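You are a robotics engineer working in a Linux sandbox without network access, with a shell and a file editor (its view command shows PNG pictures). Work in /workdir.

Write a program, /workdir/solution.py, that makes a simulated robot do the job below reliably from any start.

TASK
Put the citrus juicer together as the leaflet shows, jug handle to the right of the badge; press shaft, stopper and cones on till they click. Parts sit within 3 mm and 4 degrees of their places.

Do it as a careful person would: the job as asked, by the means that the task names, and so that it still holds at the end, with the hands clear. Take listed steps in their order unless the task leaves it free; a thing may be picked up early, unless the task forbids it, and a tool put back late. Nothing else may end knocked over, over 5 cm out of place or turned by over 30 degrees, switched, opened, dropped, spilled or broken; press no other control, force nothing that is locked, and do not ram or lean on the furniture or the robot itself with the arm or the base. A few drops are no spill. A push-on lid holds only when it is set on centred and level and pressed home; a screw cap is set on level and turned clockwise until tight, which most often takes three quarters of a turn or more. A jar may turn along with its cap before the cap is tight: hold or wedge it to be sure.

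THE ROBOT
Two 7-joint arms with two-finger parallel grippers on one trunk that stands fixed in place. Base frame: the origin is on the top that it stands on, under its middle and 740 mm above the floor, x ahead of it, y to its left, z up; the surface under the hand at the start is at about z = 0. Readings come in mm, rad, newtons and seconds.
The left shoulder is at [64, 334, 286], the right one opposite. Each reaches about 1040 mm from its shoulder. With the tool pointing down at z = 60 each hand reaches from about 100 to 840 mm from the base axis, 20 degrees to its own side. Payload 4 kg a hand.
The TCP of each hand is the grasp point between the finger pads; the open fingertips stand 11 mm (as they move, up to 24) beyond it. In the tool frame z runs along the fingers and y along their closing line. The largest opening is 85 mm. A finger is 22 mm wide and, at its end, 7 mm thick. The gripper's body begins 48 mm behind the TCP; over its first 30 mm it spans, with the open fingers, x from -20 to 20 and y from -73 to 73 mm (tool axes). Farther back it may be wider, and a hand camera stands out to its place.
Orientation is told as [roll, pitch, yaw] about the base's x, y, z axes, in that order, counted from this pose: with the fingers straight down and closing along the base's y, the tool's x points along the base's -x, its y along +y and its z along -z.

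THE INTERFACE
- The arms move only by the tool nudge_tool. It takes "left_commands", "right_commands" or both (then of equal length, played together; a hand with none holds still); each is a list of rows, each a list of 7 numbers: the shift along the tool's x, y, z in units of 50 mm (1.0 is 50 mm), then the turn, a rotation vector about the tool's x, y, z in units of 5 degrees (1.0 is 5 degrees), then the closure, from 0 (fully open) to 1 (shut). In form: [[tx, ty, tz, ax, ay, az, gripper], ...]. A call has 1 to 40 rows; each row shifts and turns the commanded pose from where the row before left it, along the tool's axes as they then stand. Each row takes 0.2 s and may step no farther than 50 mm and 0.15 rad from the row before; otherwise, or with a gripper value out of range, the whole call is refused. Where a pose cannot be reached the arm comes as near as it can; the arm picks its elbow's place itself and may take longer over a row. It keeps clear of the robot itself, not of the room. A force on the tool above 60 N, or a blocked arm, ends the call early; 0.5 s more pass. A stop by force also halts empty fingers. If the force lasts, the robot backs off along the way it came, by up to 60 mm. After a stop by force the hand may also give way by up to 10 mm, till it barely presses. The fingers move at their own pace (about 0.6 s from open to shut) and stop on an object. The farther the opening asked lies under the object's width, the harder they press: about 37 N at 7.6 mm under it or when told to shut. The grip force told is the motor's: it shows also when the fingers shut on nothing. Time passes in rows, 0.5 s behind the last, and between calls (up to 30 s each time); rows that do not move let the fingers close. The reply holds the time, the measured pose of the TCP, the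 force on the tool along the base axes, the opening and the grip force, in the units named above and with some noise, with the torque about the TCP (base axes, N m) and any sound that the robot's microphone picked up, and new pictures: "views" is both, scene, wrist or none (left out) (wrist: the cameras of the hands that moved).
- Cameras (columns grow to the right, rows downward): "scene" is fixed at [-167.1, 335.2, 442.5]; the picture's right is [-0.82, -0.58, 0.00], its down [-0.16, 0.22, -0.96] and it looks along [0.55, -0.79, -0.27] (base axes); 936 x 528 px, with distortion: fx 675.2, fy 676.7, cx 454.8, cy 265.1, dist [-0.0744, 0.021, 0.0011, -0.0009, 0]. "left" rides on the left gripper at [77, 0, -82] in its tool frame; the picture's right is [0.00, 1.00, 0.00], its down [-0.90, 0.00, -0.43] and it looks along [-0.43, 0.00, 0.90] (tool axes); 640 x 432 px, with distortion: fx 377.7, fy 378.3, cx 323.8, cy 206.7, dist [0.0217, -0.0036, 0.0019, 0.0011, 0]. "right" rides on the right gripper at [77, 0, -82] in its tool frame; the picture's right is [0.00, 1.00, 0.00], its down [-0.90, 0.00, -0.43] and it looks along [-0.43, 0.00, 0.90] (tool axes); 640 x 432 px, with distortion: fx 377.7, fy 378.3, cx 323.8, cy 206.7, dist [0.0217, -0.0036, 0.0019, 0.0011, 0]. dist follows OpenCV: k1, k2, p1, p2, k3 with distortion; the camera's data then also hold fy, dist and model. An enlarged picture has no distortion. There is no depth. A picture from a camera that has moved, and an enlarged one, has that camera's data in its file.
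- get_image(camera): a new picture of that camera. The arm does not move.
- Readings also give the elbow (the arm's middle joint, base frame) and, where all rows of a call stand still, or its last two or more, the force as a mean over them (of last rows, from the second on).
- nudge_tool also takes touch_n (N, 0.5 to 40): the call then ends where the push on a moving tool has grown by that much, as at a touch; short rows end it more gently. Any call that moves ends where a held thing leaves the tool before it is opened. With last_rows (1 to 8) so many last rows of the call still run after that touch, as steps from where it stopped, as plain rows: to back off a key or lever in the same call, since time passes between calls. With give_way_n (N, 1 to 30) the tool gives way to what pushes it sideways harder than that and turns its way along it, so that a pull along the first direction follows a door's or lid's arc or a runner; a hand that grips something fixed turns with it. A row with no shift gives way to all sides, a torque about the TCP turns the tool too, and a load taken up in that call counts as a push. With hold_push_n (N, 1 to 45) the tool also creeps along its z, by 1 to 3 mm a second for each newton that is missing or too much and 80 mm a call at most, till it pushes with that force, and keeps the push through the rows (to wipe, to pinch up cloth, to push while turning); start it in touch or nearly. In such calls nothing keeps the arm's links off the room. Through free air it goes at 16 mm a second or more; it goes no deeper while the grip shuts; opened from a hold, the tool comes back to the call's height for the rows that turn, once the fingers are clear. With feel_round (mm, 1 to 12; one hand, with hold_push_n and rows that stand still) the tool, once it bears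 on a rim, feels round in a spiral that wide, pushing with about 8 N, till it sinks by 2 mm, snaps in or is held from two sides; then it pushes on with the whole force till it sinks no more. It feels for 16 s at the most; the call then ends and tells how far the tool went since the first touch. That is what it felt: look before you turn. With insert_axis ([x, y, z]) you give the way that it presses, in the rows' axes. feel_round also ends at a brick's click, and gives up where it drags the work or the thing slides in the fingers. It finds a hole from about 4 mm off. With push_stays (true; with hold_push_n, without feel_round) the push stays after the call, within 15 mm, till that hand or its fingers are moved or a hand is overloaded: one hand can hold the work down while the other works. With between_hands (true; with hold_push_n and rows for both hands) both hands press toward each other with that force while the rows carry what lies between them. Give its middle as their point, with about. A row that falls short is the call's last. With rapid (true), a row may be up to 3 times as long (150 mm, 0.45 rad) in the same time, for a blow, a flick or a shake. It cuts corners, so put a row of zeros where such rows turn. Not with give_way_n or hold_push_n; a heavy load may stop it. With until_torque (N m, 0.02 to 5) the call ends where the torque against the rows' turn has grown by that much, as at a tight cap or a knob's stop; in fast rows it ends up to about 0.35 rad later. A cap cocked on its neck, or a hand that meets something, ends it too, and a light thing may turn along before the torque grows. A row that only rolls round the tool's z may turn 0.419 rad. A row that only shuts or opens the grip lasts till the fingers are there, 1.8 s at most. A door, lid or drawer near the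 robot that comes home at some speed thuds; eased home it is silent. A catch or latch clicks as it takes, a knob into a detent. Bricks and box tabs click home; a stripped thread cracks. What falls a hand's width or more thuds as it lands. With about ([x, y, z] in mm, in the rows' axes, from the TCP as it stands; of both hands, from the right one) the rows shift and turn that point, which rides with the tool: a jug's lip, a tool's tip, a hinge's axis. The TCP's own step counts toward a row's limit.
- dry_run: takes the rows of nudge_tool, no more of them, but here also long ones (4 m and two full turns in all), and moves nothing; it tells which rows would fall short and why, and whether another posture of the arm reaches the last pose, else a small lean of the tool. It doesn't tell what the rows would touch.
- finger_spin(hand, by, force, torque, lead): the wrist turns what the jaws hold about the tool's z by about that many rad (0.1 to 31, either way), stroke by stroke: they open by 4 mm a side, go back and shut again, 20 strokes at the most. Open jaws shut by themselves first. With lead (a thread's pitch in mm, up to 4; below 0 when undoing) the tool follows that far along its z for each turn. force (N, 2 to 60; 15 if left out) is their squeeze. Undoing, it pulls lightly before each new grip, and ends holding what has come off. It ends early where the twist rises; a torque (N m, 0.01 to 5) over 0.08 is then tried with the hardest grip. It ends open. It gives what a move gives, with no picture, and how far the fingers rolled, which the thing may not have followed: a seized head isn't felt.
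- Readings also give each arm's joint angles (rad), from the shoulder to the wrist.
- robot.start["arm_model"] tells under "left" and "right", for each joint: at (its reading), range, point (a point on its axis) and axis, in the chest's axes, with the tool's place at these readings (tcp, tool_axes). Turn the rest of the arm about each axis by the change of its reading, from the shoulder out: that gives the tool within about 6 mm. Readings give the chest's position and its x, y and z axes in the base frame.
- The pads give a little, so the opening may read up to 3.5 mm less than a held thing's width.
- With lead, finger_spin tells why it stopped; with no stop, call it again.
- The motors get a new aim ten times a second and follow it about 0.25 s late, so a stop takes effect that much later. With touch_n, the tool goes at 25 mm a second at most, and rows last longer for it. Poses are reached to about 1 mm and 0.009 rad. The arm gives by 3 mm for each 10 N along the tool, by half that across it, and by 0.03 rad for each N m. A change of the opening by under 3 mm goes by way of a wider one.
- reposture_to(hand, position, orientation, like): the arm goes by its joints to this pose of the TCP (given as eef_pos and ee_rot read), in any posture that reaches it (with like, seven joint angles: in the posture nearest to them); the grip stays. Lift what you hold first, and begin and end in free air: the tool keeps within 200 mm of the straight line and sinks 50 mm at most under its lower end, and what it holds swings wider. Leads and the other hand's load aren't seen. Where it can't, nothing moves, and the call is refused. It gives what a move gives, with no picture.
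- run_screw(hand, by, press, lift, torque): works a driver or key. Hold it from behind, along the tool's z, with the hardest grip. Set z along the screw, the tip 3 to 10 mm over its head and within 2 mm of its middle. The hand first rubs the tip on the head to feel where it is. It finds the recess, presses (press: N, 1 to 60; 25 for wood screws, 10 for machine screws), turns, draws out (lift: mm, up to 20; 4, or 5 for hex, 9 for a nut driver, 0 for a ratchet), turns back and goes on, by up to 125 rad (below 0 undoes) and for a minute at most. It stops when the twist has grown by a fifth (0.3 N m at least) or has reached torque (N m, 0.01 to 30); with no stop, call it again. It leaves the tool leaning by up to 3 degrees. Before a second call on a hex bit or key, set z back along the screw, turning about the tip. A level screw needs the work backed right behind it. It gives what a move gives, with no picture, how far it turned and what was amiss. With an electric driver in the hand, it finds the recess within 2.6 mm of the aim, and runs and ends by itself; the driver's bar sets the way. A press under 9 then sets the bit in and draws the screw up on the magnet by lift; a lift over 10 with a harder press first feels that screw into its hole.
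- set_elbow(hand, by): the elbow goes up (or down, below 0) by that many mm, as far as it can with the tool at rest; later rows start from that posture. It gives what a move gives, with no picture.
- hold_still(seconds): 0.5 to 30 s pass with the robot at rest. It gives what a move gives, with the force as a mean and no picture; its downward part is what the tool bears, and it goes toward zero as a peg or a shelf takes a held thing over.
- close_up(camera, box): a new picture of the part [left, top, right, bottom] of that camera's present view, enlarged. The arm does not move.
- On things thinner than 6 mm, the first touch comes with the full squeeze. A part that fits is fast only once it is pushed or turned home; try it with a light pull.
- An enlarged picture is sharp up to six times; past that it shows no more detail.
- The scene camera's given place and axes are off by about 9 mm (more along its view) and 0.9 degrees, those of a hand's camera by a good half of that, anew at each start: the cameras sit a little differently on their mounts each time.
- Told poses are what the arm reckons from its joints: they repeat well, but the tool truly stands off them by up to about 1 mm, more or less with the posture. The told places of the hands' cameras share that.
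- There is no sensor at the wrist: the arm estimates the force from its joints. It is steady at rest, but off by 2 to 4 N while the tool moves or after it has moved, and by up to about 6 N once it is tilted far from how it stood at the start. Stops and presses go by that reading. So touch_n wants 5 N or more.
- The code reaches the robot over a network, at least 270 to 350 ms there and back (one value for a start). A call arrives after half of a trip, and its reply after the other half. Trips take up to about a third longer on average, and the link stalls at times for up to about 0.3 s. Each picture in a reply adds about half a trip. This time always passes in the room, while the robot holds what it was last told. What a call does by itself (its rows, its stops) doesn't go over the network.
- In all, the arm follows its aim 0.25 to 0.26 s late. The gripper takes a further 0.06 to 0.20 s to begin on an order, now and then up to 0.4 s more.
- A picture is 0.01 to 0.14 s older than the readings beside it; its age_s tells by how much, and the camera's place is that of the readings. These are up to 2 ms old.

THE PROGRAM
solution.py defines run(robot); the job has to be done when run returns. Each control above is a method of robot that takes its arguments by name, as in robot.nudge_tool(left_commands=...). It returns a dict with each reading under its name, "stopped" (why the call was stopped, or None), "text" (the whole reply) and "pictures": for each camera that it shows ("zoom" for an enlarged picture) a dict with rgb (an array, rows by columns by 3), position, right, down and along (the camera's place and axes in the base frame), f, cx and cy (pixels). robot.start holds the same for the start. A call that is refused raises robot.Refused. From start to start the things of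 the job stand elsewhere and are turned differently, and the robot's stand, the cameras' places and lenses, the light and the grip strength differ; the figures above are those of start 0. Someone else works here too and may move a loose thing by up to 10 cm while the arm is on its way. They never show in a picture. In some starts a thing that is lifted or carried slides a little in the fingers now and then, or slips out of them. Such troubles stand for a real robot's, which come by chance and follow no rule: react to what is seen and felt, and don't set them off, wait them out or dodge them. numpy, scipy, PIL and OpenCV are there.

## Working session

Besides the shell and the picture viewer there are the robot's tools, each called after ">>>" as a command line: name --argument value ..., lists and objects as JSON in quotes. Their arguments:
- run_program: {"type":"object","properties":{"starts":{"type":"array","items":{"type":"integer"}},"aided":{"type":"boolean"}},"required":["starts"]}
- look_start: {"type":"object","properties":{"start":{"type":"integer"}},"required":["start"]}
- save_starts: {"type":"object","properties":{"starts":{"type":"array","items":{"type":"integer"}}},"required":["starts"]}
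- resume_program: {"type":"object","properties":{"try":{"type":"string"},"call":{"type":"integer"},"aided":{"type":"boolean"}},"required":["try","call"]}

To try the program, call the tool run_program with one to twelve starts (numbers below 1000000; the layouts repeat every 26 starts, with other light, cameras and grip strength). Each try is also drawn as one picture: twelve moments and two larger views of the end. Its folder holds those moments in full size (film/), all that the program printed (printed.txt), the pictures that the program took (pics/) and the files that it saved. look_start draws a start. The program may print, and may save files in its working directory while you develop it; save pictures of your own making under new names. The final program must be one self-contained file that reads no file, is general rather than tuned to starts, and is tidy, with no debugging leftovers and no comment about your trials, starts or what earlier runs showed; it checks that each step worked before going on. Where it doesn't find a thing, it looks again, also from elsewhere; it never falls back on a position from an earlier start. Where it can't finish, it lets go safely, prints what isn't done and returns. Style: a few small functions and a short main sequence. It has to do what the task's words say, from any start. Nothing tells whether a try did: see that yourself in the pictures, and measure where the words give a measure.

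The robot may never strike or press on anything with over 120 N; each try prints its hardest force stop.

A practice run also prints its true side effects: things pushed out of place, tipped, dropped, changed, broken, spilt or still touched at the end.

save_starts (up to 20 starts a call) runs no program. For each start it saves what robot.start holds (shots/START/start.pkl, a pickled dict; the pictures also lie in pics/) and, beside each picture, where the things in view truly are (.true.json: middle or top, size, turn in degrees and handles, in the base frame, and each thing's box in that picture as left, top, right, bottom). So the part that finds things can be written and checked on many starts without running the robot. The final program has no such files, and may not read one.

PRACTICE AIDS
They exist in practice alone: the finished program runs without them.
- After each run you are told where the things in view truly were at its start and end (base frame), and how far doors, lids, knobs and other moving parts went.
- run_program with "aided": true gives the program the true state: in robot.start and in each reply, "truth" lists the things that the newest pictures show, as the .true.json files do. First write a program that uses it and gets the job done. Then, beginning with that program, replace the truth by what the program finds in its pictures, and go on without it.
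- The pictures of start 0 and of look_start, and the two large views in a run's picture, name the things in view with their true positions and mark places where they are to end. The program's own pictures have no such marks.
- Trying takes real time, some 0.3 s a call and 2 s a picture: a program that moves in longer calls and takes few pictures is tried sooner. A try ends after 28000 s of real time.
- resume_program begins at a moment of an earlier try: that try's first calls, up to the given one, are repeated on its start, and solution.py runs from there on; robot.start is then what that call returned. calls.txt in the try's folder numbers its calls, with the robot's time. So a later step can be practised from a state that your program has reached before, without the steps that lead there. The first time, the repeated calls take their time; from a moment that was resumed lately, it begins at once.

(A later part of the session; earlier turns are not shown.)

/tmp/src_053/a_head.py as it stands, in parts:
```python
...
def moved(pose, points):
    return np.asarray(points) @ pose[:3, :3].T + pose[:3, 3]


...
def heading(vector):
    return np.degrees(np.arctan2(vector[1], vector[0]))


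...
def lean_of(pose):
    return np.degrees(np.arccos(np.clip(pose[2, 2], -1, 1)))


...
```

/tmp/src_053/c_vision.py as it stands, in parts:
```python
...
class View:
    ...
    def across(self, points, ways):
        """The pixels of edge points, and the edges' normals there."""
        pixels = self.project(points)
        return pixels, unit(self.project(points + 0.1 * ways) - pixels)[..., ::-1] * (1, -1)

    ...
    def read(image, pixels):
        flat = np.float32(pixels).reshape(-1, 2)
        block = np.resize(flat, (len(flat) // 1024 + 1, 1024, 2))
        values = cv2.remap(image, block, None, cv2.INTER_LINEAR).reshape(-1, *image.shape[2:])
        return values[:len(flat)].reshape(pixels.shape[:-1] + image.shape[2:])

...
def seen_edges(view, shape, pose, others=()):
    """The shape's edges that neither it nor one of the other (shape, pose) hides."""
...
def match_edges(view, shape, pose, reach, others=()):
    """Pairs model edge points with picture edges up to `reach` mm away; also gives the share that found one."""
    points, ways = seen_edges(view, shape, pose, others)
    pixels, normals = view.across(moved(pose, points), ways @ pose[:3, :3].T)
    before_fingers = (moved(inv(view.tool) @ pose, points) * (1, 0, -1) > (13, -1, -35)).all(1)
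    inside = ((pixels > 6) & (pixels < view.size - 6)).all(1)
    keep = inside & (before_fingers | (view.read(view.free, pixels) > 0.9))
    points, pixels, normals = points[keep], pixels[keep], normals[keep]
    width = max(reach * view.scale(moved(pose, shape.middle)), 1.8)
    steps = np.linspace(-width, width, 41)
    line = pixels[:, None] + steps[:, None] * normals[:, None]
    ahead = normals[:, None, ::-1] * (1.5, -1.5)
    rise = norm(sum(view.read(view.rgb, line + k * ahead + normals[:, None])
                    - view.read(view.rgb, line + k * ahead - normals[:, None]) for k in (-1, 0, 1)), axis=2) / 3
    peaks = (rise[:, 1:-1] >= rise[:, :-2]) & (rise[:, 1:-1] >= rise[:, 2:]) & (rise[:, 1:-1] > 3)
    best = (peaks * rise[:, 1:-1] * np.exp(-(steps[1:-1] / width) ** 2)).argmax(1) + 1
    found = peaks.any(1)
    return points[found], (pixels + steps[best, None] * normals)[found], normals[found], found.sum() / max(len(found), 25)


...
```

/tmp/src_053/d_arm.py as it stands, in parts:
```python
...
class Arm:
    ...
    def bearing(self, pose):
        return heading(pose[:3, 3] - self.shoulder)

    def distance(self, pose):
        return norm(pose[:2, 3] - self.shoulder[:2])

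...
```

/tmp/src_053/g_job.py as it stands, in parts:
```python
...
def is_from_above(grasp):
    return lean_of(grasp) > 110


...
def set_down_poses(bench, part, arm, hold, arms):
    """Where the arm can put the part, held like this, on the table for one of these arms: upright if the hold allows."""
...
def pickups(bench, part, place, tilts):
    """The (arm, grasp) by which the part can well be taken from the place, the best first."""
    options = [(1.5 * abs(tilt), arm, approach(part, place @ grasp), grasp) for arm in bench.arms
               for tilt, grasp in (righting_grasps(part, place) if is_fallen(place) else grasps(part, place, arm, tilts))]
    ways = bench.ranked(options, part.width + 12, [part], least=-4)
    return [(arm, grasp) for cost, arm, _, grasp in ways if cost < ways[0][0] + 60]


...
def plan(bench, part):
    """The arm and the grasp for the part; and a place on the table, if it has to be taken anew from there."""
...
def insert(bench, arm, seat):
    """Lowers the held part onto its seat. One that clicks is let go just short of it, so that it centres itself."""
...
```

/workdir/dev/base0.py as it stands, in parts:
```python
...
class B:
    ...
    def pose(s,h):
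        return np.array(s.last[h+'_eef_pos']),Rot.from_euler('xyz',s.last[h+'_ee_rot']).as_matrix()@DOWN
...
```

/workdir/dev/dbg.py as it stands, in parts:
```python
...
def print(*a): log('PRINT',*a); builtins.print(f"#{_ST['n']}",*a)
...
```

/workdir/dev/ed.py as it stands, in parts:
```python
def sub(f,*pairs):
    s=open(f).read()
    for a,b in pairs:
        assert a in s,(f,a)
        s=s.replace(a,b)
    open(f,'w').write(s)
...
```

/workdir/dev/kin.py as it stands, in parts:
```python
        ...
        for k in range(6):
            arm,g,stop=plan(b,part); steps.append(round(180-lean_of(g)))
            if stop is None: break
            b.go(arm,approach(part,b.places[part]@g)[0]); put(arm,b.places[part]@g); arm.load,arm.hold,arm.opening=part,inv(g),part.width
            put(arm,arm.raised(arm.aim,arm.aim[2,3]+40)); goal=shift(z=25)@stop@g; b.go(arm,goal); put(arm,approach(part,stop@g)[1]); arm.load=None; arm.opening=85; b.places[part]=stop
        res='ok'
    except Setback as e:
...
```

>>> run_program --starts '[43,44,45,46,47,48,49,50,51,35]' --aided true

```text
start 43: the program did not end by itself; ended at 90 s after 35 calls; force stops 0; side effects: none; picture: runs/053_start43/film.png
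truly, at the start (base frame, mm): juicer base middle [215.0, 40.0, 35.0], turned -90.0 degrees; fine juice sieve middle [45.0, 167.0, 14.0], turned -105.0 degrees; pulp strainer middle [254.0, 305.0, 17.0], turned -82.0 degrees; pulp wiper middle [335.0, 46.0, 8.0], turned 87.0 degrees; dust cover middle [356.0, -154.0, 37.0], turned -89.0 degrees; drive shaft middle [390.0, 16.0, 52.0], turned -175.0 degrees; small reamer cone middle [401.0, 404.0, 20.0], turned 25.0 degrees; large reamer cone middle [383.0, -334.0, 27.0], turned -29.0 degrees; juicer leaflet middle [533.0, 56.0, 133.0], turned -91.0 degrees; press spindle middle [225.0, 535.0, 31.0], turned -90.0 degrees; spindle holder middle [225.0, 535.0, 15.0], turned -90.0 degrees; three-armed plate middle [327.0, 685.0, 9.0], turned -90.0 degrees
truly, at the end (base frame, mm): juicer base middle [227.0, 119.0, 35.0], turned -87.0 degrees; juice jug middle [169.0, -158.0, 35.0], turned -127.0 degrees; fine juice sieve middle [45.0, 167.0, 14.0], turned -105.0 degrees; pulp strainer middle [254.0, 305.0, 17.0], turned -82.0 degrees; pulp wiper middle [335.0, 46.0, 8.0], turned 87.0 degrees; dust cover middle [356.0, -154.0, 37.0], turned -89.0 degrees; drive shaft middle [390.0, 16.0, 52.0], turned -175.0 degrees; small reamer cone middle [401.0, 404.0, 20.0], turned 25.0 degrees; large reamer cone middle [383.0, -334.0, 27.0], turned -29.0 degrees; juicer leaflet middle [533.0, 56.0, 133.0], turned -91.0 degrees; press spindle middle [225.0, 535.0, 31.0], turned -90.0 degrees; wooden leg middle [200.0, 620.0, 30.0], turned -90.0 degrees; wooden leg middle [200.0, 680.0, 30.0], turned -90.0 degrees; wooden leg middle [200.0, 740.0, 30.0], turned -90.0 degrees; thumb nut middle [135.0, 615.0, 7.0], turned -90.0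 degrees; thumb nut middle [135.0, 680.0, 7.0], turned -90.0 degrees

start 44: the program ran to its end; ended at 822 s after 398 calls; force stops 0; side effects: none; picture: runs/053_start44/film.png
truly, at the start (base frame, mm): juicer base middle [230.0, 94.0, 35.0], turned -102.0 degrees; juice jug middle [192.0, -137.0, 35.0], turned -156.0 degrees; fine juice sieve middle [253.0, 325.0, 14.0], turned -174.0 degrees; pulp strainer middle [401.0, 312.0, 17.0], turned -91.0 degrees; pulp wiper middle [403.0, 38.0, 8.0], turned -82.0 degrees; dust cover middle [392.0, -95.0, 37.0], turned -86.0 degrees; drive shaft middle [99.0, 136.0, 52.0], turned -139.0 degrees; spout stopper middle [384.0, 174.0, 11.0], turned 148.0 degrees; small reamer cone middle [354.0, 463.0, 20.0], turned -31.0 degrees; large reamer cone middle [308.0, -284.0, 27.0], turned 65.0 degrees; juicer leaflet middle [579.0, 90.0, 133.0], turned -90.0 degrees; spindle holder middle [275.0, 585.0, 15.0], turned -90.0 degrees; three-armed plate middle [377.0, 735.0, 9.0], turned -90.0 degrees; wooden leg middle [250.0, 730.0, 30.0], turned -90.0 degrees
truly, at the end (base frame, mm): juicer base middle [230.0, 94.0, 35.0], turned -102.0 degrees; juice jug middle [229.0, 87.0, 97.0], turned -102.0 degrees; fine juice sieve middle [231.0, 93.0, 133.0], turned -96.0 degrees; pulp strainer middle [231.0, 92.0, 144.0], turned -177.0 degrees; pulp wiper middle [230.0, 94.0, 138.0], turned -101.0 degrees; dust cover middle [231.0, 92.0, 191.0], turned -53.0 degrees; drive shaft middle [230.0, 94.0, 114.0], turned -151.0 degrees; spout stopper middle [246.0, 169.0, 127.0], turned 150.0 degrees; large reamer cone middle [230.0, 94.0, 177.0], turned 112.0 degrees; press spindle middle [275.0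, 585.0, 31.0], turned -90.0 degrees; wooden leg middle [250.0, 670.0, 30.0], turned -90.0 degrees; wooden leg middle [250.0, 730.0, 30.0], turned -90.0 degrees; spindle holder middle [275.0, 585.0, 15.0], turned -90.0 degrees; wooden leg middle [250.0, 790.0, 30.0], turned -90.0 degrees
#398 ALL GOOD []

start 45: the program ran to its end; ended at 798 s after 379 calls; force stops 0; side effects: none; picture: runs/053_start45/film.png
truly, at the start (base frame, mm): juicer base middle [299.0, -356.0, 35.0], turned -96.0 degrees; juice jug middle [204.0, -666.0, 35.0], turned 53.0 degrees; fine juice sieve middle [184.0, -97.0, 14.0], turned 143.0 degrees; pulp strainer middle [409.0, -140.0, 17.0], turned -170.0 degrees; pulp wiper middle [227.0, -234.0, 8.0], turned -6.0 degrees; dust cover middle [460.0, -565.0, 37.0], turned -90.0 degrees; drive shaft middle [337.0, -475.0, 52.0], turned -168.0 degrees; spout stopper middle [486.0, -426.0, 11.0], turned -134.0 degrees; small reamer cone middle [502.0, 32.0, 20.0], turned 47.0 degrees; large reamer cone middle [379.0, -728.0, 27.0], turned 11.0 degrees; press spindle middle [325.0, 135.0, 31.0], turned -90.0 degrees; spindle holder middle [325.0, 135.0, 15.0], turned -90.0 degrees; juicer leaflet middle [637.0, -329.0, 133.0], turned -89.0 degrees
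truly, at the end (base frame, mm): juicer base middle [299.0, -356.0, 35.0], turned -96.0 degrees; juice jug middle [298.0, -362.0, 97.0], turned -96.0 degrees; fine juice sieve middle [299.0, -357.0, 133.0], turned -44.0 degrees; pulp strainer middle [299.0, -357.0, 144.0], turned 125.0 degrees; pulp wiper middle [298.0, -356.0, 138.0], turned -96.0 degrees; dust cover middle [299.0, -357.0, 191.0], turned -51.0 degrees; drive shaft middle [299.0, -356.0, 114.0], turned -130.0 degrees; spout stopper middle [307.0, -279.0, 127.0], turned -80.0 degrees; small reamer cone middle [299.0, -356.0, 167.0], turned 43.0 degrees; large reamer cone middle [299.0, -356.0, 177.0], turned 64.0 degrees
#379 ALL GOOD []

start 46: the program ran to its end; ended at 813 s after 406 calls; force stops 0; side effects: none; picture: runs/053_start46/film.png
truly, at the start (base frame, mm): juicer base middle [239.0, 99.0, 35.0], turned -174.0 degrees; juice jug middle [246.0, -101.0, 35.0], turned -170.0 degrees; fine juice sieve middle [199.0, 302.0, 14.0], turned 18.0 degrees; pulp strainer middle [405.0, 282.0, 17.0], turned -59.0 degrees; pulp wiper middle [448.0, 59.0, 8.0], turned -18.0 degrees; dust cover middle [451.0, -121.0, 37.0], turned -97.0 degrees; drive shaft middle [366.0, 109.0, 52.0], turned -47.0 degrees; spout stopper middle [524.0, -289.0, 11.0], turned -86.0 degrees; small reamer cone middle [403.0, 420.0, 20.0], turned -26.0 degrees; large reamer cone middle [338.0, -259.0, 27.0], turned -113.0 degrees; press spindle middle [325.0, 535.0, 31.0], turned -90.0 degrees; spindle holder middle [325.0, 535.0, 15.0], turned -90.0 degrees; wooden leg middle [300.0, 620.0, 30.0], turned -90.0 degrees; wooden leg middle [300.0, 680.0, 30.0], turned -90.0 degrees; thumb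 nut middle [235.0, 615.0, 7.0], turned -90.0 degrees; juicer leaflet middle [634.0, 21.0, 133.0], turned -91.0 degrees
truly, at the end (base frame, mm): juicer base middle [239.0, 99.0, 35.0], turned -174.0 degrees; juice jug middle [233.0, 99.0, 97.0], turned -174.0 degrees; fine juice sieve middle [239.0, 100.0, 133.0], turned 25.0 degrees; pulp strainer middle [240.0, 100.0, 144.0], turned -21.0 degrees; pulp wiper middle [239.0, 100.0, 138.0], turned 6.0 degrees; dust cover middle [240.0, 101.0, 191.0], turned -31.0 degrees; drive shaft middle [239.0, 99.0, 114.0], turned -8.0 degrees; spout stopper middle [316.0, 108.0, 127.0], turned -49.0 degrees; small reamer cone middle [239.0, 99.0, 167.0], turned 85.0 degrees; large reamer cone middle [239.0, 99.0, 177.0], turned -76.0 degrees; wooden leg middle [300.0, 620.0, 30.0], turned -90.0 degrees; press spindle middle [325.0, 535.0, 31.0], turned -90.0 degrees; wooden leg middle [300.0, 680.0, 30.0], turned -90.0 degrees; thumb nut middle [235.0, 615.0, 7.0], turned -90.0 degrees; thumb nut middle [235.0, 680.0, 7.0], turned -90.0 degrees; wooden leg middle [300.0, 740.0, 30.0], turned -90.0 degrees
#406 ALL GOOD []

start 47: the program ran to its end; ended at 965 s after 470 calls; force stops 0; side effects: none; picture: runs/053_start47/film.png
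truly, at the start (base frame, mm): juicer base middle [210.0, -245.0, 35.0], turned -40.0 degrees; juice jug middle [319.0, -437.0, 35.0], turned 119.0 degrees; fine juice sieve middle [92.0, -117.0, 14.0], turned 150.0 degrees; pulp strainer middle [233.0, 229.0, 17.0], turned -109.0 degrees; pulp wiper middle [344.0, -111.0, 8.0], turned 114.0 degrees; dust cover middle [492.0, -251.0, 37.0], turned -70.0 degrees; drive shaft middle [260.0, 6.0, 52.0], turned 95.0 degrees; spout stopper middle [359.0, -303.0, 11.0], turned 101.0 degrees; small reamer cone middle [113.0, 132.0, 20.0], turned 78.0 degrees; large reamer cone middle [599.0, -342.0, 27.0], turned 94.0 degrees; juicer leaflet middle [487.0, 49.0, 133.0], turned -45.0 degrees
truly, at the end (base frame, mm): juicer base middle [291.0, -224.0, 35.0], turned -37.0 degrees; juice jug middle [296.0, -227.0, 97.0], turned -36.0 degrees; fine juice sieve middle [291.0, -223.0, 133.0], turned 7.0 degrees; pulp strainer middle [291.0, -223.0, 144.0], turned -100.0 degrees; pulp wiper middle [291.0, -224.0, 138.0], turned -37.0 degrees; dust cover middle [291.0, -223.0, 191.0], turned -32.0 degrees; drive shaft middle [291.0, -224.0, 114.0], turned 119.0 degrees; spout stopper middle [229.0, -178.0, 127.0], turned 124.0 degrees; small reamer cone middle [291.0, -224.0, 167.0], turned 72.0 degrees; large reamer cone middle [291.0, -224.0, 177.0], turned 71.0 degrees; juicer leaflet middle [487.0, 49.0, 133.0], turned -45.0 degrees
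#37 Setback: the camera's pictures do not agree
#172 Setback: the spout stopper is not where it was
#385 Setback: the large reamer cone is not where it was
#470 ALL GOOD []

start 48: the program ran to its end; ended at 743 s after 374 calls; force stops 0; side effects: none; picture: runs/053_start48/film.png
truly, at the start (base frame, mm): juicer base middle [266.0, -168.0, 35.0], turned 111.0 degrees; juice jug middle [280.0, -420.0, 35.0], turned 112.0 degrees; fine juice sieve middle [261.0, 45.0, 14.0], turned 170.0 degrees; pulp strainer middle [434.0, 64.0, 17.0], turned -90.0 degrees; pulp wiper middle [405.0, -75.0, 8.0], turned 105.0 degrees; dust cover middle [460.0, -365.0, 37.0], turned -90.0 degrees; drive shaft middle [462.0, 180.0, 52.0], turned 169.0 degrees; spout stopper middle [494.0, -170.0, 11.0], turned 137.0 degrees; small reamer cone middle [311.0, 174.0, 20.0], turned -149.0 degrees; large reamer cone middle [318.0, -593.0, 27.0], turned 126.0 degrees; press spindle middle [325.0, 335.0, 31.0], turned -90.0 degrees; spindle holder middle [325.0, 335.0, 15.0], turned -90.0 degrees; juicer leaflet middle [634.0, -130.0, 133.0], turned -91.0 degrees; wooden leg middle [300.0, 420.0, 30.0], turned -90.0 degrees; thumb nut middle [235.0, 415.0, 7.0], turned -90.0 degrees; wooden leg middle [300.0, 480.0, 30.0], turned -90.0 degrees
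truly, at the end (base frame, mm): juicer base middle [266.0, -168.0, 35.0], turned 111.0 degrees; juice jug middle [264.0, -162.0, 97.0], turned 110.0 degrees; fine juice sieve middle [267.0, -167.0, 133.0], turned 146.0 degrees; pulp strainer middle [268.0, -167.0, 144.0], turned -115.0 degrees; pulp wiper middle [267.0, -167.0, 138.0], turned 111.0 degrees; dust cover middle [268.0, -166.0, 191.0], turned -40.0 degrees; drive shaft middle [266.0, -168.0, 114.0], turned -111.0 degrees; spout stopper middle [293.0, -240.0, 127.0], turned -156.0 degrees; small reamer cone middle [266.0, -168.0, 167.0], turned -143.0 degrees; large reamer cone middle [266.0, -168.0, 177.0], turned -139.0 degrees; wooden leg middle [300.0, 540.0, 30.0], turned -90.0 degrees; wooden leg middle [300.0, 480.0, 30.0], turned -90.0 degrees; pasta press base middle [320.0, 670.0, 48.0], turned -90.0 degrees; thumb nut middle [235.0, 480.0, 7.0], turned -90.0 degrees
#374 BAD ['cover 2.9 0 0']

start 49: the program ran to its end; ended at 885 s after 408 calls; force stops 0; side effects: none; picture: runs/053_start49/film.png
truly, at the start (base frame, mm): juicer base middle [289.0, -671.0, 35.0], turned 161.0 degrees; juice jug middle [255.0, -950.0, 35.0], turned 103.0 degrees; fine juice sieve middle [234.0, -478.0, 14.0], turned -116.0 degrees; pulp strainer middle [411.0, -455.0, 17.0], turned -91.0 degrees; pulp wiper middle [461.0, -619.0, 8.0], turned -105.0 degrees; dust cover middle [440.0, -858.0, 37.0], turned -102.0 degrees; drive shaft middle [350.0, -287.0, 52.0], turned 144.0 degrees; spout stopper middle [217.0, -788.0, 11.0], turned -6.0 degrees; small reamer cone middle [443.0, -307.0, 20.0], turned -3.0 degrees; large reamer cone middle [483.0, -1008.0, 27.0], turned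 -85.0 degrees; three-armed plate middle [427.0, -15.0, 9.0], turned -90.0 degrees; press spindle middle [325.0, -165.0, 31.0], turned -90.0 degrees; wooden leg middle [300.0, -20.0, 30.0], turned -90.0 degrees; wooden leg middle [300.0, -80.0, 30.0], turned -90.0 degrees; pasta press leaflet middle [629.0, 170.0, 133.0], turned -90.0 degrees; spindle holder middle [325.0, -165.0, 15.0], turned -90.0 degrees
truly, at the end (base frame, mm): juicer base middle [289.0, -671.0, 35.0], turned 161.0 degrees; juice jug middle [284.0, -670.0, 97.0], turned 161.0 degrees; fine juice sieve middle [290.0, -671.0, 133.0], turned 64.0 degrees; pulp strainer middle [290.0, -672.0, 144.0], turned -168.0 degrees; pulp wiper middle [289.0, -671.0, 138.0], turned 161.0 degrees; dust cover middle [290.0, -672.0, 191.0], turned -106.0 degrees; drive shaft middle [289.0, -671.0, 114.0], turned 17.0 degrees; spout stopper middle [363.0, -697.0, 127.0], turned -38.0 degrees; small reamer cone middle [289.0, -671.0, 167.0], turned -52.0 degrees; large reamer cone middle [289.0, -671.0, 177.0], turned 122.0 degrees
#54 Setback: the drive shaft is not where it was
#408 ALL GOOD []

start 50: the program ran to its end; ended at 1108 s after 519 calls; force stops 0; side effects: none; picture: runs/053_start50/film.png
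truly, at the start (base frame, mm): juicer base middle [322.0, 61.0, 35.0], turned -89.0 degrees; juice jug middle [288.0, -133.0, 35.0], turned 85.0 degrees; fine juice sieve middle [271.0, 365.0, 14.0], turned -58.0 degrees; pulp strainer middle [440.0, 310.0, 17.0], turned -90.0 degrees; pulp wiper middle [424.0, 1.0, 8.0], turned 90.0 degrees; dust cover middle [443.0, -150.0, 37.0], turned -82.0 degrees; drive shaft middle [434.0, 171.0, 52.0], turned 70.0 degrees; spout stopper middle [316.0, 200.0, 11.0], turned 69.0 degrees; small reamer cone middle [551.0, 385.0, 20.0], turned -163.0 degrees; large reamer cone middle [496.0, -316.0, 27.0], turned -68.0 degrees; press spindle middle [325.0, 585.0, 31.0], turned -90.0 degrees; spindle holder middle [325.0, 585.0, 15.0], turned -90.0 degrees; wooden leg middle [300.0, 670.0, 30.0], turned -90.0 degrees; three-armed plate middle [427.0, 735.0, 9.0], turned -90.0 degrees; wooden leg middle [300.0, 730.0, 30.0], turned -90.0 degrees; juicer leaflet middle [629.0, 90.0, 133.0], turned -90.0 degrees
truly, at the end (base frame, mm): juicer base middle [322.0, 61.0, 35.0], turned -89.0 degrees; juice jug middle [322.0, 55.0, 97.0], turned -89.0 degrees; fine juice sieve middle [322.0, 60.0, 133.0], turned -12.0 degrees; pulp strainer middle [323.0, 61.0, 144.0], turned -13.0 degrees; pulp wiper middle [322.0, 61.0, 138.0], turned -89.0 degrees; dust cover middle [323.0, 61.0, 191.0], turned -35.0 degrees; drive shaft middle [322.0, 61.0, 114.0], turned 125.0 degrees; spout stopper middle [321.0, 138.0, 127.0], turned 100.0 degrees; small reamer cone middle [322.0, 61.0, 167.0], turned 110.0 degrees; large reamer cone middle [322.0, 61.0, 177.0], turned -24.0 degrees; press spindle middle [325.0, 585.0, 31.0], turned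 -90.0 degrees; wooden leg middle [300.0, 670.0, 30.0], turned -90.0 degrees; wooden leg middle [300.0, 730.0, 30.0], turned -90.0 degrees; spindle holder middle [325.0, 585.0, 15.0], turned -90.0 degrees
#57 Setback: the hand has met something or lost its load
#289 Setback: the hand has met something or lost its load
#519 ALL GOOD []

start 51: the program ran to its end; ended at 819 s after 412 calls; force stops 0; side effects: none; picture: runs/053_start51/film.png
truly, at the start (base frame, mm): juicer base middle [314.0, -658.0, 35.0], turned -87.0 degrees; juice jug middle [183.0, -894.0, 35.0], turned 94.0 degrees; fine juice sieve middle [226.0, -471.0, 14.0], turned -178.0 degrees; pulp strainer middle [535.0, -323.0, 17.0], turned 97.0 degrees; pulp wiper middle [445.0, -737.0, 8.0], turned -92.0 degrees; dust cover middle [366.0, -890.0, 37.0], turned 109.0 degrees; drive shaft middle [433.0, -596.0, 52.0], turned 75.0 degrees; spout stopper middle [480.0, -944.0, 11.0], turned 123.0 degrees; small reamer cone middle [341.0, -315.0, 20.0], turned 83.0 degrees; large reamer cone middle [251.0, -1039.0, 27.0], turned 93.0 degrees; press spindle middle [325.0, -165.0, 31.0], turned -90.0 degrees; three-armed plate middle [427.0, -15.0, 9.0], turned -90.0 degrees; wooden leg middle [300.0, -80.0, 30.0], turned -90.0 degrees; spindle holder middle [325.0, -165.0, 15.0], turned -90.0 degrees; pasta press leaflet middle [629.0, 170.0, 133.0], turned -90.0 degrees
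truly, at the end (base frame, mm): juicer base middle [314.0, -658.0, 35.0], turned -87.0 degrees; juice jug middle [315.0, -664.0, 97.0], turned -86.0 degrees; fine juice sieve middle [314.0, -659.0, 133.0], turned -161.0 degrees; pulp strainer middle [314.0, -659.0, 144.0], turned 101.0 degrees; pulp wiper middle [314.0, -659.0, 138.0], turned -86.0 degrees; dust cover middle [314.0, -658.0, 191.0], turned 146.0 degrees; drive shaft middle [314.0, -658.0, 114.0], turned 63.0 degrees; spout stopper middle [309.0, -581.0, 127.0], turned -87.0 degrees; small reamer cone middle [314.0, -658.0, 167.0], turned 73.0 degrees; large reamer cone middle [314.0, -658.0, 177.0], turned 83.0 degrees
#412 ALL GOOD []

start 35: the program ran to its end; ended at 956 s after 481 calls; force stops 0; side effects: none; picture: runs/053_start35/film.png
truly, at the start (base frame, mm): juicer base middle [279.0, -189.0, 35.0], turned -46.0 degrees; juice jug middle [317.0, -447.0, 35.0], turned -126.0 degrees; fine juice sieve middle [126.0, -92.0, 14.0], turned -71.0 degrees; pulp strainer middle [214.0, 60.0, 17.0], turned -37.0 degrees; pulp wiper middle [342.0, -40.0, 8.0], turned 70.0 degrees; dust cover middle [463.0, -251.0, 37.0], turned -63.0 degrees; drive shaft middle [227.0, 223.0, 52.0], turned 140.0 degrees; spout stopper middle [424.0, -89.0, 11.0], turned -130.0 degrees; small reamer cone middle [98.0, 173.0, 20.0], turned 0.0 degrees; large reamer cone middle [580.0, -478.0, 27.0], turned -30.0 degrees; juicer leaflet middle [452.0, 85.0, 133.0], turned -45.0 degrees
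truly, at the end (base frame, mm): juicer base middle [279.0, -189.0, 35.0], turned -46.0 degrees; juice jug middle [283.0, -194.0, 97.0], turned -47.0 degrees; fine juice sieve middle [279.0, -189.0, 133.0], turned -40.0 degrees; pulp strainer middle [279.0, -189.0, 144.0], turned -85.0 degrees; pulp wiper middle [279.0, -189.0, 138.0], turned 133.0 degrees; dust cover middle [278.0, -189.0, 191.0], turned -48.0 degrees; drive shaft middle [279.0, -189.0, 114.0], turned 33.0 degrees; spout stopper middle [226.0, -133.0, 127.0], turned -102.0 degrees; small reamer cone middle [279.0, -189.0, 167.0], turned -2.0 degrees; large reamer cone middle [279.0, -189.0, 177.0], turned 72.0 degrees; juicer leaflet middle [452.0, 85.0, 133.0], turned -45.0 degrees
#110 Setback: the juice jug has slid askew in the fingers
#142 Setback: the hand has met something or lost its load
#170 ['heard: thud'] juice jug
#170 Setback: the hand has met something or lost its load
#481 ALL GOOD []
```

```bash
cd /workdir && ls runs/053_start43 | head -5; tail -5 runs/053_start43/printed.txt; tail -3 runs/053_start43/calls.txt | cut -c1-200; tail -12 runs/053_start43/log.txt | cut -c1-220; grep END runs/053_start48/log.txt; grep 'END dust' runs/0{47,48,53}*/log.txt | cut -c6-80
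```

```text
calls.txt
film
film.png
fits.pkl
log.txt
33 86.6 s close_up
34 89.6 s reposture_to
35 90.0 s close_up
  #22 t66 rep r [211.4, 39.8, 119.6] [  0.3   0.2 107.5] F [1.1, -0.4, -0.3] w 85.0 0.1  
  TRUTH moved juicer base [223.0, 94.0, 35.0] -86.0 -> [227.0, 119.0, 35.0] -87.0 0
  #24 t70 rep r [173.9, -19.7, 240.1] [ -0.1   0.1 147.5] F [0.5, 0.5, -0.4] w 85.0 0.0  
  #26 t74 rep r [200.2, 61.7, 119.5] [   0.1   -0.1 -152.4] F [-0.8, 1.3, -0.3] w 85.0 0.0  
  #28 t78 rep r [142.6, 2.7, 240.4] [   0.     0.1 -112.3] F [-0.1, 1.5, -1.1] w 85.0 0.1  
  #30 t82 rep r [235.2, 46.8, 119.7] [ -0.2  -0.2 -72.3] F [0.4, -1.1, -0.7] w 85.0 0.1  
  #32 t86 rep r [196.5, -28.4, 240.5] [ -0.1  -0.3 -12.3] F [-0.3, 0.1, -1.2] w 85.0 0.1  
  #34 t90 rep r [211.5, 39.4, 119.8] [ 0.2  0.2 27.7] F [0.8, -0.1, -1.3] w 85.0 0.0  
  fit v23 juicer base [212.6  65.8   7.2] d [-0.4 -0.7  1.2] [-0.1  0.4  0. ] agr 0.09 before [-14.  -52.5   6. ] y87.0 t0.0/0 after [-14.2 -53.2   7.2] y87.0 t0.4/0 (0.1s)
  fit v25 juicer base [224.2  67.6  13.9] d [ 0.7  1.1 -1.1] [ 0.2 -0.4  0. ] agr 0.06 before [ -3.5 -52.5  15. ] y87.0 t0.0/0 after [ -3.  -51.5  13.9] y87.0 t0.4/0 (0.1s)
  fit v27 juicer base [234.6  42.2   2. ] d [-0.9 -0.3 -1. ] [-0.4  0.1  0. ] agr 0.03 before [  8.5 -76.5   3. ] y87.0 t0.0/0 after [  7.6 -76.6   2. ] y87.0 t0.4/0 (0.1s)
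  fit v29 juicer base [191.3  42.1   3. ] d [-0.7 -0.4  3. ] [0.  0.1 0. ] agr 0.01 before [-35.  -76.5   0. ] y87.0 t0.0/0 after [-35.7 -76.9   3. ] y87.0 t0.1/0 (0.1s)
 END drive shaft [-0.  0.  0.] 0 0
 END juice jug [ 0.6 -0.3  0. ] -1.0 0
 END spout stopper [0.1 0.6 0. ] 0 0
 END fine juice sieve [ 0.6 -1.3  0.5] 0 0
 END pulp strainer [ 0.2 -2.2  0.1] 0 0
 END pulp wiper [ 0.6 -1.3  0. ] 0.0 0
 END small reamer cone [-0.   0.   0.3] 0 0
 END large reamer cone [-0.  0.  1.] 0 0
 END dust cover [ 1.2 -2.6 -0.5] 0 0
047_start26/log.txt: END dust cover [ 2.   1.  -0.5] 0 0
047_start27/log.txt: END dust cover [-0.8  1.8 -0.5] 0 0
047_start28/log.txt: END dust cover [ 0.6  0.8 -0.5] 0 0
047_start29/log.txt: END dust cover [-0.8 -1.8 -0.5] 0 0
047_start30/log.txt: END dust cover [ 0.8 -1.2 -0.5] 0 0
047_start31/log.txt: END dust cover [ 1.   0.1 -0.5] 0 0
047_start32/log.txt: END dust cover [ 1.1  0.9 -0.5] 0 0
047_start33/log.txt: END dust cover [-1.5  1.3 -0.5] 0 0
048_start34/log.txt: END dust cover [-0.7  1.2 -0.5] 0 0
048_start35/log.txt: END dust cover [ 172.4   89.3 -154.5] 0 0
048_start36/log.txt: END dust cover [-2.2 -0.  -0.5] 0 0
048_start37/log.txt: END dust cover [-0.   0.  -0.5] 0 0
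048_start38/log.txt: END dust cover [ 0.  -0.  -0.5] 0 0
048_start39/log.txt: END dust cover [-1.9  0.5 -0.5] 0 0
048_start40/log.txt: END dust cover [ 1.  -0.1 -0.5] 0 0
048_start41/log.txt: END dust cover [ 1.   1.  -0.5] 0 0
048_start42/log.txt: END dust cover [-0.5 -1.3 -0.5] 0 0
053_start35/log.txt: END dust cover [-0.7 -0.7 -0.5] 0 0
053_start44/log.txt: END dust cover [ 1.7  1.4 -0.5] 0 0
053_start45/log.txt: END dust cover [ 1.   0.1 -0.5] 0 0
053_start46/log.txt: END dust cover [-1.2 -1.9 -0.5] 0 0
053_start47/log.txt: END dust cover [-0.6  0.8 -0.5] 0 0
053_start48/log.txt: END dust cover [ 1.2 -2.6 -0.5] 0 0
053_start49/log.txt: END dust cover [-1.3  0.6 -0.5] 0 0
053_start50/log.txt: END dust cover [ 0.   1.  -0.5] 0 0
053_start51/log.txt: END dust cover [ 0.   0.  -0.5] 0 0
```

```bash
cd /workdir && cat runs/053_start43/printed.txt | head -30; ls -la --time-style=full-iso runs/053_start43 | awk '{print $5,$7,$9}' | sort -k2 | tail -8; df -h /workdir /tmp | cat; free -m; du -sh runs; dmesg 2>/dev/null | tail -3; cat /sys/fs/cgroup/memory.max /sys/fs/cgroup/memory.events 2>/dev/null
```

```text
245725 23:05:33.584021049 v033.png
4096 23:05:36.500394470 pics
3094 23:05:36.531308642 v035.pkl
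245228 23:05:36.552021174 v035.png
3232 23:05:42.168021411 fits.pkl
3479 23:05:42.168021411 log.txt
4096 23:06:13.024022713 film
4096 23:06:13.396022729 .
Filesystem      Size  Used Avail Use% Mounted on
/dev/vda        252G  6.6G   75G   9% /
/dev/vda        252G  6.6G   75G   9% /
               total        used        free      shared  buff/cache   available
Mem:            3984         381        3083          13         761        3603
Swap:              0           0           0
5.0G	runs
```

```bash
cd /workdir && cat dev/off.py; cat > /tmp/t.py <<'E'
exec(open('/workdir/dev/off.py').read())
import resource
print([k for k in globals() if k.startswith('load') or k.startswith('getv') or k=='V'])
E
python /tmp/t.py; ls -la --time-style=full-iso runs/053_start*/v002.pkl | awk '{print $7,$9}'; nproc
```

```text
import glob,pickle,time,sys,os
for _f in sorted(glob.glob('/workdir/src/[a-y]_*.py')): exec(compile(open(_f).read(),_f,'exec'))
np.set_printoptions(suppress=True,precision=2,linewidth=200)
class FA:
    def __init__(s): s.mount=MOUNT
def mkview(p,L,h,arm=None):
    a=arm or FA(); T=np.eye(4); T[:3,:3]=Rotation.from_euler('xyz',L[h+'_ee_rot']).as_matrix(); T=shift(*L[h+'_eef_pos'])@T@DOWN
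    a.pose=T;a.opening=L[h+'_width']; return View(p,a)
def survey(f):
    out,T=pickle.load(open(f,'rb')); A={'left':FA(),'right':FA()}
    return [mkview(p,L,h,A[h]) for h,p,L in out],T
def draw(v,items,im=None,k=2,others=()):
    if im is None: im=cv2.resize(np.uint8(np.clip(v.rgb[...,::-1]*1.15,0,255)),None,fx=k,fy=k)
    for sh,pose in items:
        pts,_=seen_edges(v,sh,pose,others)
        for u in v.project(moved(pose,pts)): cv2.circle(im,tuple(np.int32((u*k+(k-1)/2)*16).tolist()),20,(255,0,255),-1,16,4)
    return im
def load(f,arm=None):
    d=pickle.load(open(f,'rb')); v=View.__new__(View)
    for k in('tool','opening','focal','centre','size'): setattr(v,k,d[k])
    v.rgb=d['rgb'].astype(np.float32); v.arm=arm or FA()
    if arm is None: v.arm.mount=d['mount']
    return v,d
_m=np.load('/workdir/dev/m1.npy'); MT1=MOUNT@shift(*_m[:3])@turn(*np.degrees(_m[3:]/200))
def old(f):
    p=pickle.load(open(f,'rb')); a=FA(); a.mount=MT1
    return mkview(p,p['last'],'right',a),p
def vload(run,n,arm=None):
    d=pickle.load(open(f'{run}/v{n:03d}.pkl','rb')); v=View.__new__(View); v.n=n; v.T=d['T']
    for k in('tool','opening','focal','centre','size'): setattr(v,k,d[k])
    v.rgb=cv2.imread(f'{run}/v{n:03d}.png')[...,::-1].astype(np.float32); v.arm=arm or FA()
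    if arm is None: v.arm.mount=d['mount']
    return v
def fits(run):
    f=open(f'{run}/fits.pkl','rb'); out=[]
    while True:
        try: out.append(pickle.load(f))
        except EOFError: return out
PARTS={p.name:p for p in [BASE]+STEPS}
['load']
23:04:10.634158084 runs/053_start35/v002.pkl
23:04:10.989655178 runs/053_start43/v002.pkl
23:04:36.667098734 runs/053_start44/v002.pkl
23:04:11.341226199 runs/053_start45/v002.pkl
23:04:33.271032145 runs/053_start46/v002.pkl
23:04:34.798285077 runs/053_start47/v002.pkl
23:04:35.465417754 runs/053_start48/v002.pkl
23:05:00.354160896 runs/053_start49/v002.pkl
23:04:10.484345086 runs/053_start50/v002.pkl
23:04:59.744793220 runs/053_start51/v002.pkl
2
```

```bash
cd /workdir && for n in 57 289; do grep -B6 -A4 "^ *#$n " runs/053_start50/log.txt | sed 's/  */ /g' | cut -c1-230; echo; done; for n in 110 142 170; do grep -B7 -A2 -m$((n==110?1:n==142?2:3)) "PRINT Setback" runs/053_start35/log.txt | tail -10| sed 's/  */ /g' | cut -c1-230; echo; done
```

```text
 fit v54 drive shaft [433.6 171.4 0. ] d [0. 0.2 0. ] [0. 0. 0.] agr 0.78 before [-0.5 0.2 0. ] t0.0/0 after [-0.4 0.4 0. ] t0.0/0 (0.0s)
 fit v54 drive shaft [433.7 171.2 -1. ] d [ 0.2 -0.3 -1. ] [-0.7 -0.2 0. ] agr 0.84 before [-0.4 0.4 0. ] t0.0/0 after [-0.5 0.8 -1. ] t0.7/0 (0.0s)
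 sight_load v54 true slide [ 0.5 -0.4 0. ] tilt 0 yaw 0.0 (0.0s)
 #55 t144 nud l [433.0, 171.3, 138.6] [-0.1 0.2 97. ] F [-0.1, -0.8, -0.2] w 12.0 33.8 
 > insert left
 #56 t146 rep l [433.2, 171.4, 209.9] [-0.2 0.2 97. ] F [1.1, -0.5, 0.5] w 0.0 27.5 
 #57 t147 rep l [433.2, 171.4, 209.6] [-0.2 0.2 97. ] F [0.0, -0.8, 0.9] w 0.0 26.8 ['stopped (left hand): the held thing left the tool; the commanded pose is now the measured one', 'POSTURE [0.8, 0.27, 0.0, 1.89, 0.0, 0.99, 0.63]
 PRINT Setback: the hand has met something or lost its load
 > free_hand
 > release left
 #58 t149 nud l [433.2, 171.3, 209.5] [-0.2 0.2 97. ] F [-0.3, -0.7, 0.7] w 24.0 0.0 

 fit v286 fine juice sieve [270.9 365.3 0. ] d [-0.4 0.1 0. ] [0. 0. 0.] agr 0.84 before [-0.7 1.2 -0.5] t0.0/0 after [-1.1 1.3 -0.5] t0.0/0 (0.0s)
 fit v286 fine juice sieve [271.5 365.1 0.6] d [0.2 0.4 0.6] [ 0.4 -0.6 -0. ] agr 0.83 before [-0.7 0.8 -0.5] t0.0/0 after [-0.7 1. 0.1] t0.7/0 (0.0s)
 sight_load v286 true slide [ 0.2 1.1 -0.5] tilt 0 yaw 0.0 (0.1s)
 #287 t645 nud r [304.3, 314.2, 81.5] [ 0.2 0.1 -147. ] F [0.5, 0.1, 0.8] w 3.9 30.0 
 > insert right
 #288 t647 rep r [297.4, 297.2, 210.5] [ 0.1 0.2 -147. ] F [0.4, -0.2, 1.0] w 0.0 27.2 
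 #289 t648 rep r [297.6, 297.2, 210.2] [ 0.2 0.1 -147. ] F [0.7, 0.3, 0.9] w 0.0 27.4 ['stopped (right hand): the held thing left the tool; the commanded pose is now the measured one', 'POSTURE [0.89, 0.54, -0.0, 1.4, -0.0, 1.2, 0
 PRINT Setback: the hand has met something or lost its load
 > free_hand
 > release right
 #290 t650 nud r [297.6, 297.2, 210.2] [ 0.2 0.1 -147. ] F [0.3, 0.1, 1.3] w 14.7 0.1 

 > insert right
 #107 t231 rep r [321.5, -443.0, 269.8] [ 0. 0.2 106.7] F [-1.5, 0.3, -1.5] w 20.8 40.3 
 #108 t234 rep r [278.9, -187.7, 270.1] [ 0.1 -0.1 -172.7] F [-0.5, -0.9, -2.3] w 20.8 39.7 
 #109 t235 rep r [279.1, -187.8, 248.0] [ 0.1 -0.2 -172.3] F [-1.0, 1.3, -0.9] w 20.8 39.4 
 > check_hold right
 fit v110 juice jug [ 277.8 -188. 182.6] d [-1.1 -1.2 -0.2] [-1.6 1.3 0. ] agr 0.69 before [1.3 0.9 1.8] y0.1 t0.1/2 after [0.9 1. 1.5] y0.1 t2.0/2 (0.1s)
 sight_load v110 true slide [-1.4 0.8 2.8] tilt 2 yaw -0.1 (0.1s)
 PRINT Setback: the juice jug has slid askew in the fingers
 > free_hand
 #111 t237 nud r [279.4, -187.8, 251.1] [ 0. -0.1 -172.3] F [-0.7, 1.4, -1.3] w 20.8 40.0 {'touch_n': 10} 

 fit v140 juice jug [ 349.1 -449.5 0. ] d [0.5 0.5 0. ] [0. 0. 0.] agr 0.59 before [ 0.8 0.3 -0. ] y-0.9 t0.0/0 after [ 1.3 -0.1 -0. ] y-0.9 t0.0/0 (0.1s)
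 fit v140 juice jug [ 349.1 -449.5 0. ] d [-0. 0. 0.] [ 0. 0. -0.7] agr 0.60 before [ 1.4 -0.1 -0. ] y-0.1 t0.0/0 after [ 1.3 -0.1 -0. ] y-0.8 t0.0/0 (0.1s)
 fit v140 juice jug [ 349.2 -449.4 1. ] d [-0. 0.1 1. ] [ 0. 0. -0.] agr 0.76 before [ 1.3 -0.1 -0. ] y-0.8 t0.0/0 after [ 1.4 -0. 1. ] y-0.8 t0.1/0 (0.0s)
 sight_load v140 true slide [-1. -0.8 0. ] tilt 0 yaw 0.8 (0.1s)
 #141 t307 nud r [349.3, -448.7, 103.9] [ -0.1 0. -143.5] F [-1.4, 0.4, -0.8] w 0.0 32.0 
 > insert right
 #142 t308 rep r [349.3, -448.7, 103.9] [ -0.1 0. -143.5] F [-1.7, 0.0, -1.1] w 0.0 31.8 ['stopped (right hand): the held thing left the tool; the commanded pose is now the measured one', 'POSTURE [-0.39, 0.09, -0.0, 1.99, -0.0, 1
 PRINT Setback: the hand has met something or lost its load
 > free_hand
 > release right

 fit v168 juice jug [ 350.4 -439.2 0. ] d [-0. -0. 0.] [ 0. 0. -0.7] agr 0.54 before [ 1.1 -0.7 0. ] y-0.4 t0.0/0 after [ 1. -0.7 0. ] y-1.2 t0.0/0 (0.1s)
 fit v168 juice jug [ 350.4 -439.2 1.1] d [-0. 0. 1.1] [-0. 0. -0.] agr 0.75 before [ 1. -0.7 -0. ] y-1.2 t0.0/0 after [ 1. -0.7 1.1] y-1.2 t0.0/0 (0.1s)
 sight_load v168 true slide [-0.1 -1.2 0. ] tilt 0 yaw 1.2 (0.1s)
 #169 t365 nud r [351.2, -438.3, 103.9] [ -0.2 0.2 -130.4] F [-0.7, 0.2, -2.4] w 20.4 39.6 
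 > insert right
 PRINT ['heard: thud'] juice jug
 #170 t368 rep r [350.6, -438.0, 240.6] [ 0.1 -0.1 -130.4] F [-2.1, 1.8, -1.3] w 0.0 32.0 ['heard: thud', 'stopped (right hand): the held thing left the tool; the commanded pose is now the measured one']
 PRINT Setback: the hand has met something or lost its load
 > free_hand
 > release right
```

```bash
cd /workdir && python - <<'E'
import sys; sys.path.insert(0,'dev')
from ed import *
sub('src/c_vision.py',('''    points, ways = seen_edges(view, shape, pose, others)
    pixels, normals = view.across(moved(pose, points[::2]) + shifts[:, None], ways[::2] @ pose[:3, :3].T)
    x, y = np.moveaxis(normals, -1, 0)
    agree = (view.read(view.grain, pixels) * np.stack([x * x - y * y, 2 * x * y], -1)).sum((1, 2))
    return agree / np.maximum(view.read(view.free, pixels).sum(1), due * len(points) / 2 + 1)
''','''    (points, ways), scores = seen_edges(view, shape, pose, others), []
    for batch in np.array_split(shifts, len(shifts) // 1000 + 1):
        pixels, normals = view.across(moved(pose, points[::2]) + batch[:, None], ways[::2] @ pose[:3, :3].T)
        x, y = np.moveaxis(normals, -1, 0)
        agree = (view.read(view.grain, pixels) * np.stack([x * x - y * y, 2 * x * y], -1)).sum((1, 2))
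        scores.append(agree / np.maximum(view.read(view.free, pixels).sum(1), due * len(points) / 2 + 1))
    return np.concatenate(scores)
'''))
E
python /tmp/t.py; grep -h '^ *cpu' runs/053*/log.txt | tr '\n' ' '
cat > /tmp/k2.py <<'E'
import sys
sys.argv=['','spout stopper','90','1']
src=open('/workdir/dev/kin.py').read()
src=src.replace("arm,g,stop=plan(b,part);","""arm,g,stop=plan(b,part)
            if k==2:
                W=pickups(b,part,b.places[part],[0]); print('\\nLOOP',s,b.places[part][:3,3],heading(b.places[part][:,2])-arm.bearing(b.places[part]),arm.distance(b.places[part]),[(a.side[0],round(180-lean_of(g_)),round((b.places[part]@g_)[2,0],1),len(list(islice(set_down_poses(b,part,a,inv(g_),[a]),3)))) for a,g_ in W if is_from_above(g_)]); break
            pass;""")
exec(src)
E
timeout 560 python /tmp/k2.py 2>&1 | cut -c1-900
```

```text
100.34
29 0.019366646425899577 [640 435] 0.3616950511932373 136.28
31 0.0075247133075773305 [640 435] 0.39967775344848633 142.496
33 0.03900488502049334 [640 435] 0.41170763969421387 143.024
35 0.04560757967816489 [640 435] 0.38512563705444336 143.184
 cpu 68  cpu 55  cpu 46  cpu 60  cpu 79  cpu 46  cpu 54  cpu 88  cpu 44 
LOOP 26 [ 343.05 -899.98    0.  ] 63.590983281919094 636.395347507727 [('r', 0, np.float64(-0.0), 3), ('r', 0, np.float64(-0.0), 3), ('r', 0, np.float64(-0.0), 3), ('r', 0, np.float64(-0.0), 3), ('r', 0, np.float64(-0.0), 3), ('r', 0, np.float64(-0.0), 3), ('r', 0, np.float64(-0.0), 3), ('r', 0, np.float64(-0.0), 3), ('r', 0, np.float64(-0.0), 3), ('r', 0, np.float64(-0.0), 3), ('r', 0, np.float64(-0.0), 3), ('r', 0, np.float64(-0.0), 3), ('r', 0, np.float64(-0.0), 3), ('r', 0, np.float64(-0.0), 3), ('r', 0, np.float64(-0.0), 3), ('r', 0, np.float64(-0.0), 3), ('r', 0, np.float64(-0.0), 3), ('r', 0, np.float64(-0.0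), 3), ('r', 0, np.float64(-0.0), 3), ('r', 0, np.float64(-0.0), 3), ('r', 0, np.float64(-0.0), 3), ('r', 0, np.float64(-0.0), 3), ('r', 0, np.float64(-0.0), 3), ('r', 0, np.float64(-0.0), 3), ('r', 0, np.float64(-0.0), 3), ('r', 0, np.float64(-0.0), 3), ('r', 0, np.float64(-0.
26 [72, 48] ok gap 63 6s | 27 [48, 0] ok gap 23 1s | 28 [66, 0] ok gap 51 2s | 29 [] s out of reach gap 8 0s | 
LOOP 30 [308.39 -23.51  11.  ] -180.00000000000003 394.506732803174 [('l', 66, np.float64(0.4), 0), ('l', 66, np.float64(-0.4), 3)]
30 [114, 108] ok gap 36 1s | 31 [66, 0] ok gap 7 1s | 
LOOP 32 [ 468.45 -703.59   11.  ] 150.56931056828728 553.5326241876335 [('r', 66, np.float64(0.4), 0), ('r', 60, np.float64(0.5), 0), ('r', 54, np.float64(0.6), 0)]
32 [90, 90] ok gap 68 9s | 33 [42, 0] ok gap 163 2s | 
LOOP 34 [ 511.78 -543.62   11.  ] 180.0 499.7391027633224 [('r', 60, np.float64(0.5), 0), ('r', 66, np.float64(0.4), 0)]
34 [96, 84] ok gap 3 7s | 36 [60, 0] ok gap 57 4s | 
LOOP 37 [ 451.25 -323.1    11.  ] -180.00000000000003 391.31391539091635 [('l', 60, np.float64(0.5), 0), ('l', 66, np.float64(0.4), 0), ('l', 66, np.float64(-0.4), 3)]
37 [84, 78] ok gap 30 6s | 38 [66, 0] ok gap 70 3s | 
LOOP 39 [379.   100.92   0.  ] -53.48862411402295 536.1457502506912 [('r', 0, np.float64(-0.0), 3), ('r', 0, np.float64(-0.0), 3), ('r', 0, np.float64(-0.0), 3), ('r', 0, np.float64(-0.0), 3), ('r', 0, np.float64(-0.0), 3), ('r', 0, np.float64(-0.0), 3), ('r', 0, np.float64(-0.0), 3), ('r', 0, np.float64(-0.0), 3), ('r', 0, np.float64(-0.0), 3), ('r', 0, np.float64(-0.0), 3), ('r', 0, np.float64(-0.0), 3), ('l', 0, np.float64(-0.0), 3), ('r', 0, np.float64(-0.0), 3), ('l', 0, np.float64(-0.0), 3), ('r', 0, np.float64(-0.0), 3), ('r', 0, np.float64(-0.0), 3), ('l', 0, np.float64(-0.0), 3), ('l', 0, np.float64(-0.0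), 3), ('l', 0, np.float64(-0.0), 3), ('l', 0, np.float64(-0.0), 3), ('l', 0, np.float64(-0.0), 3), ('r', 0, np.float64(-0.0), 3), ('l', 0, np.float64(-0.0), 3), ('l', 0, np.float64(-0.0), 3), ('l', 0, np.float64(-0.0), 3), ('l', 0, np.float64(-0.0), 3), ('l', 0, np.float64(-0.0)
39 [90, 66] ok gap 43 12s | 40 [] s out of reach gap 18 0s | 41 [] s out of reach gap 1 0s | 
LOOP 42 [ 302.37 -107.94   11.  ] -150.9587043145644 328.7160470465354 [('l', 66, np.float64(-0.4), 3), ('l', 66, np.float64(0.4), 0)]
42 [120, 120] ok gap 25 1s | Counter({'ok': 13, 's out of reach': 3})
```

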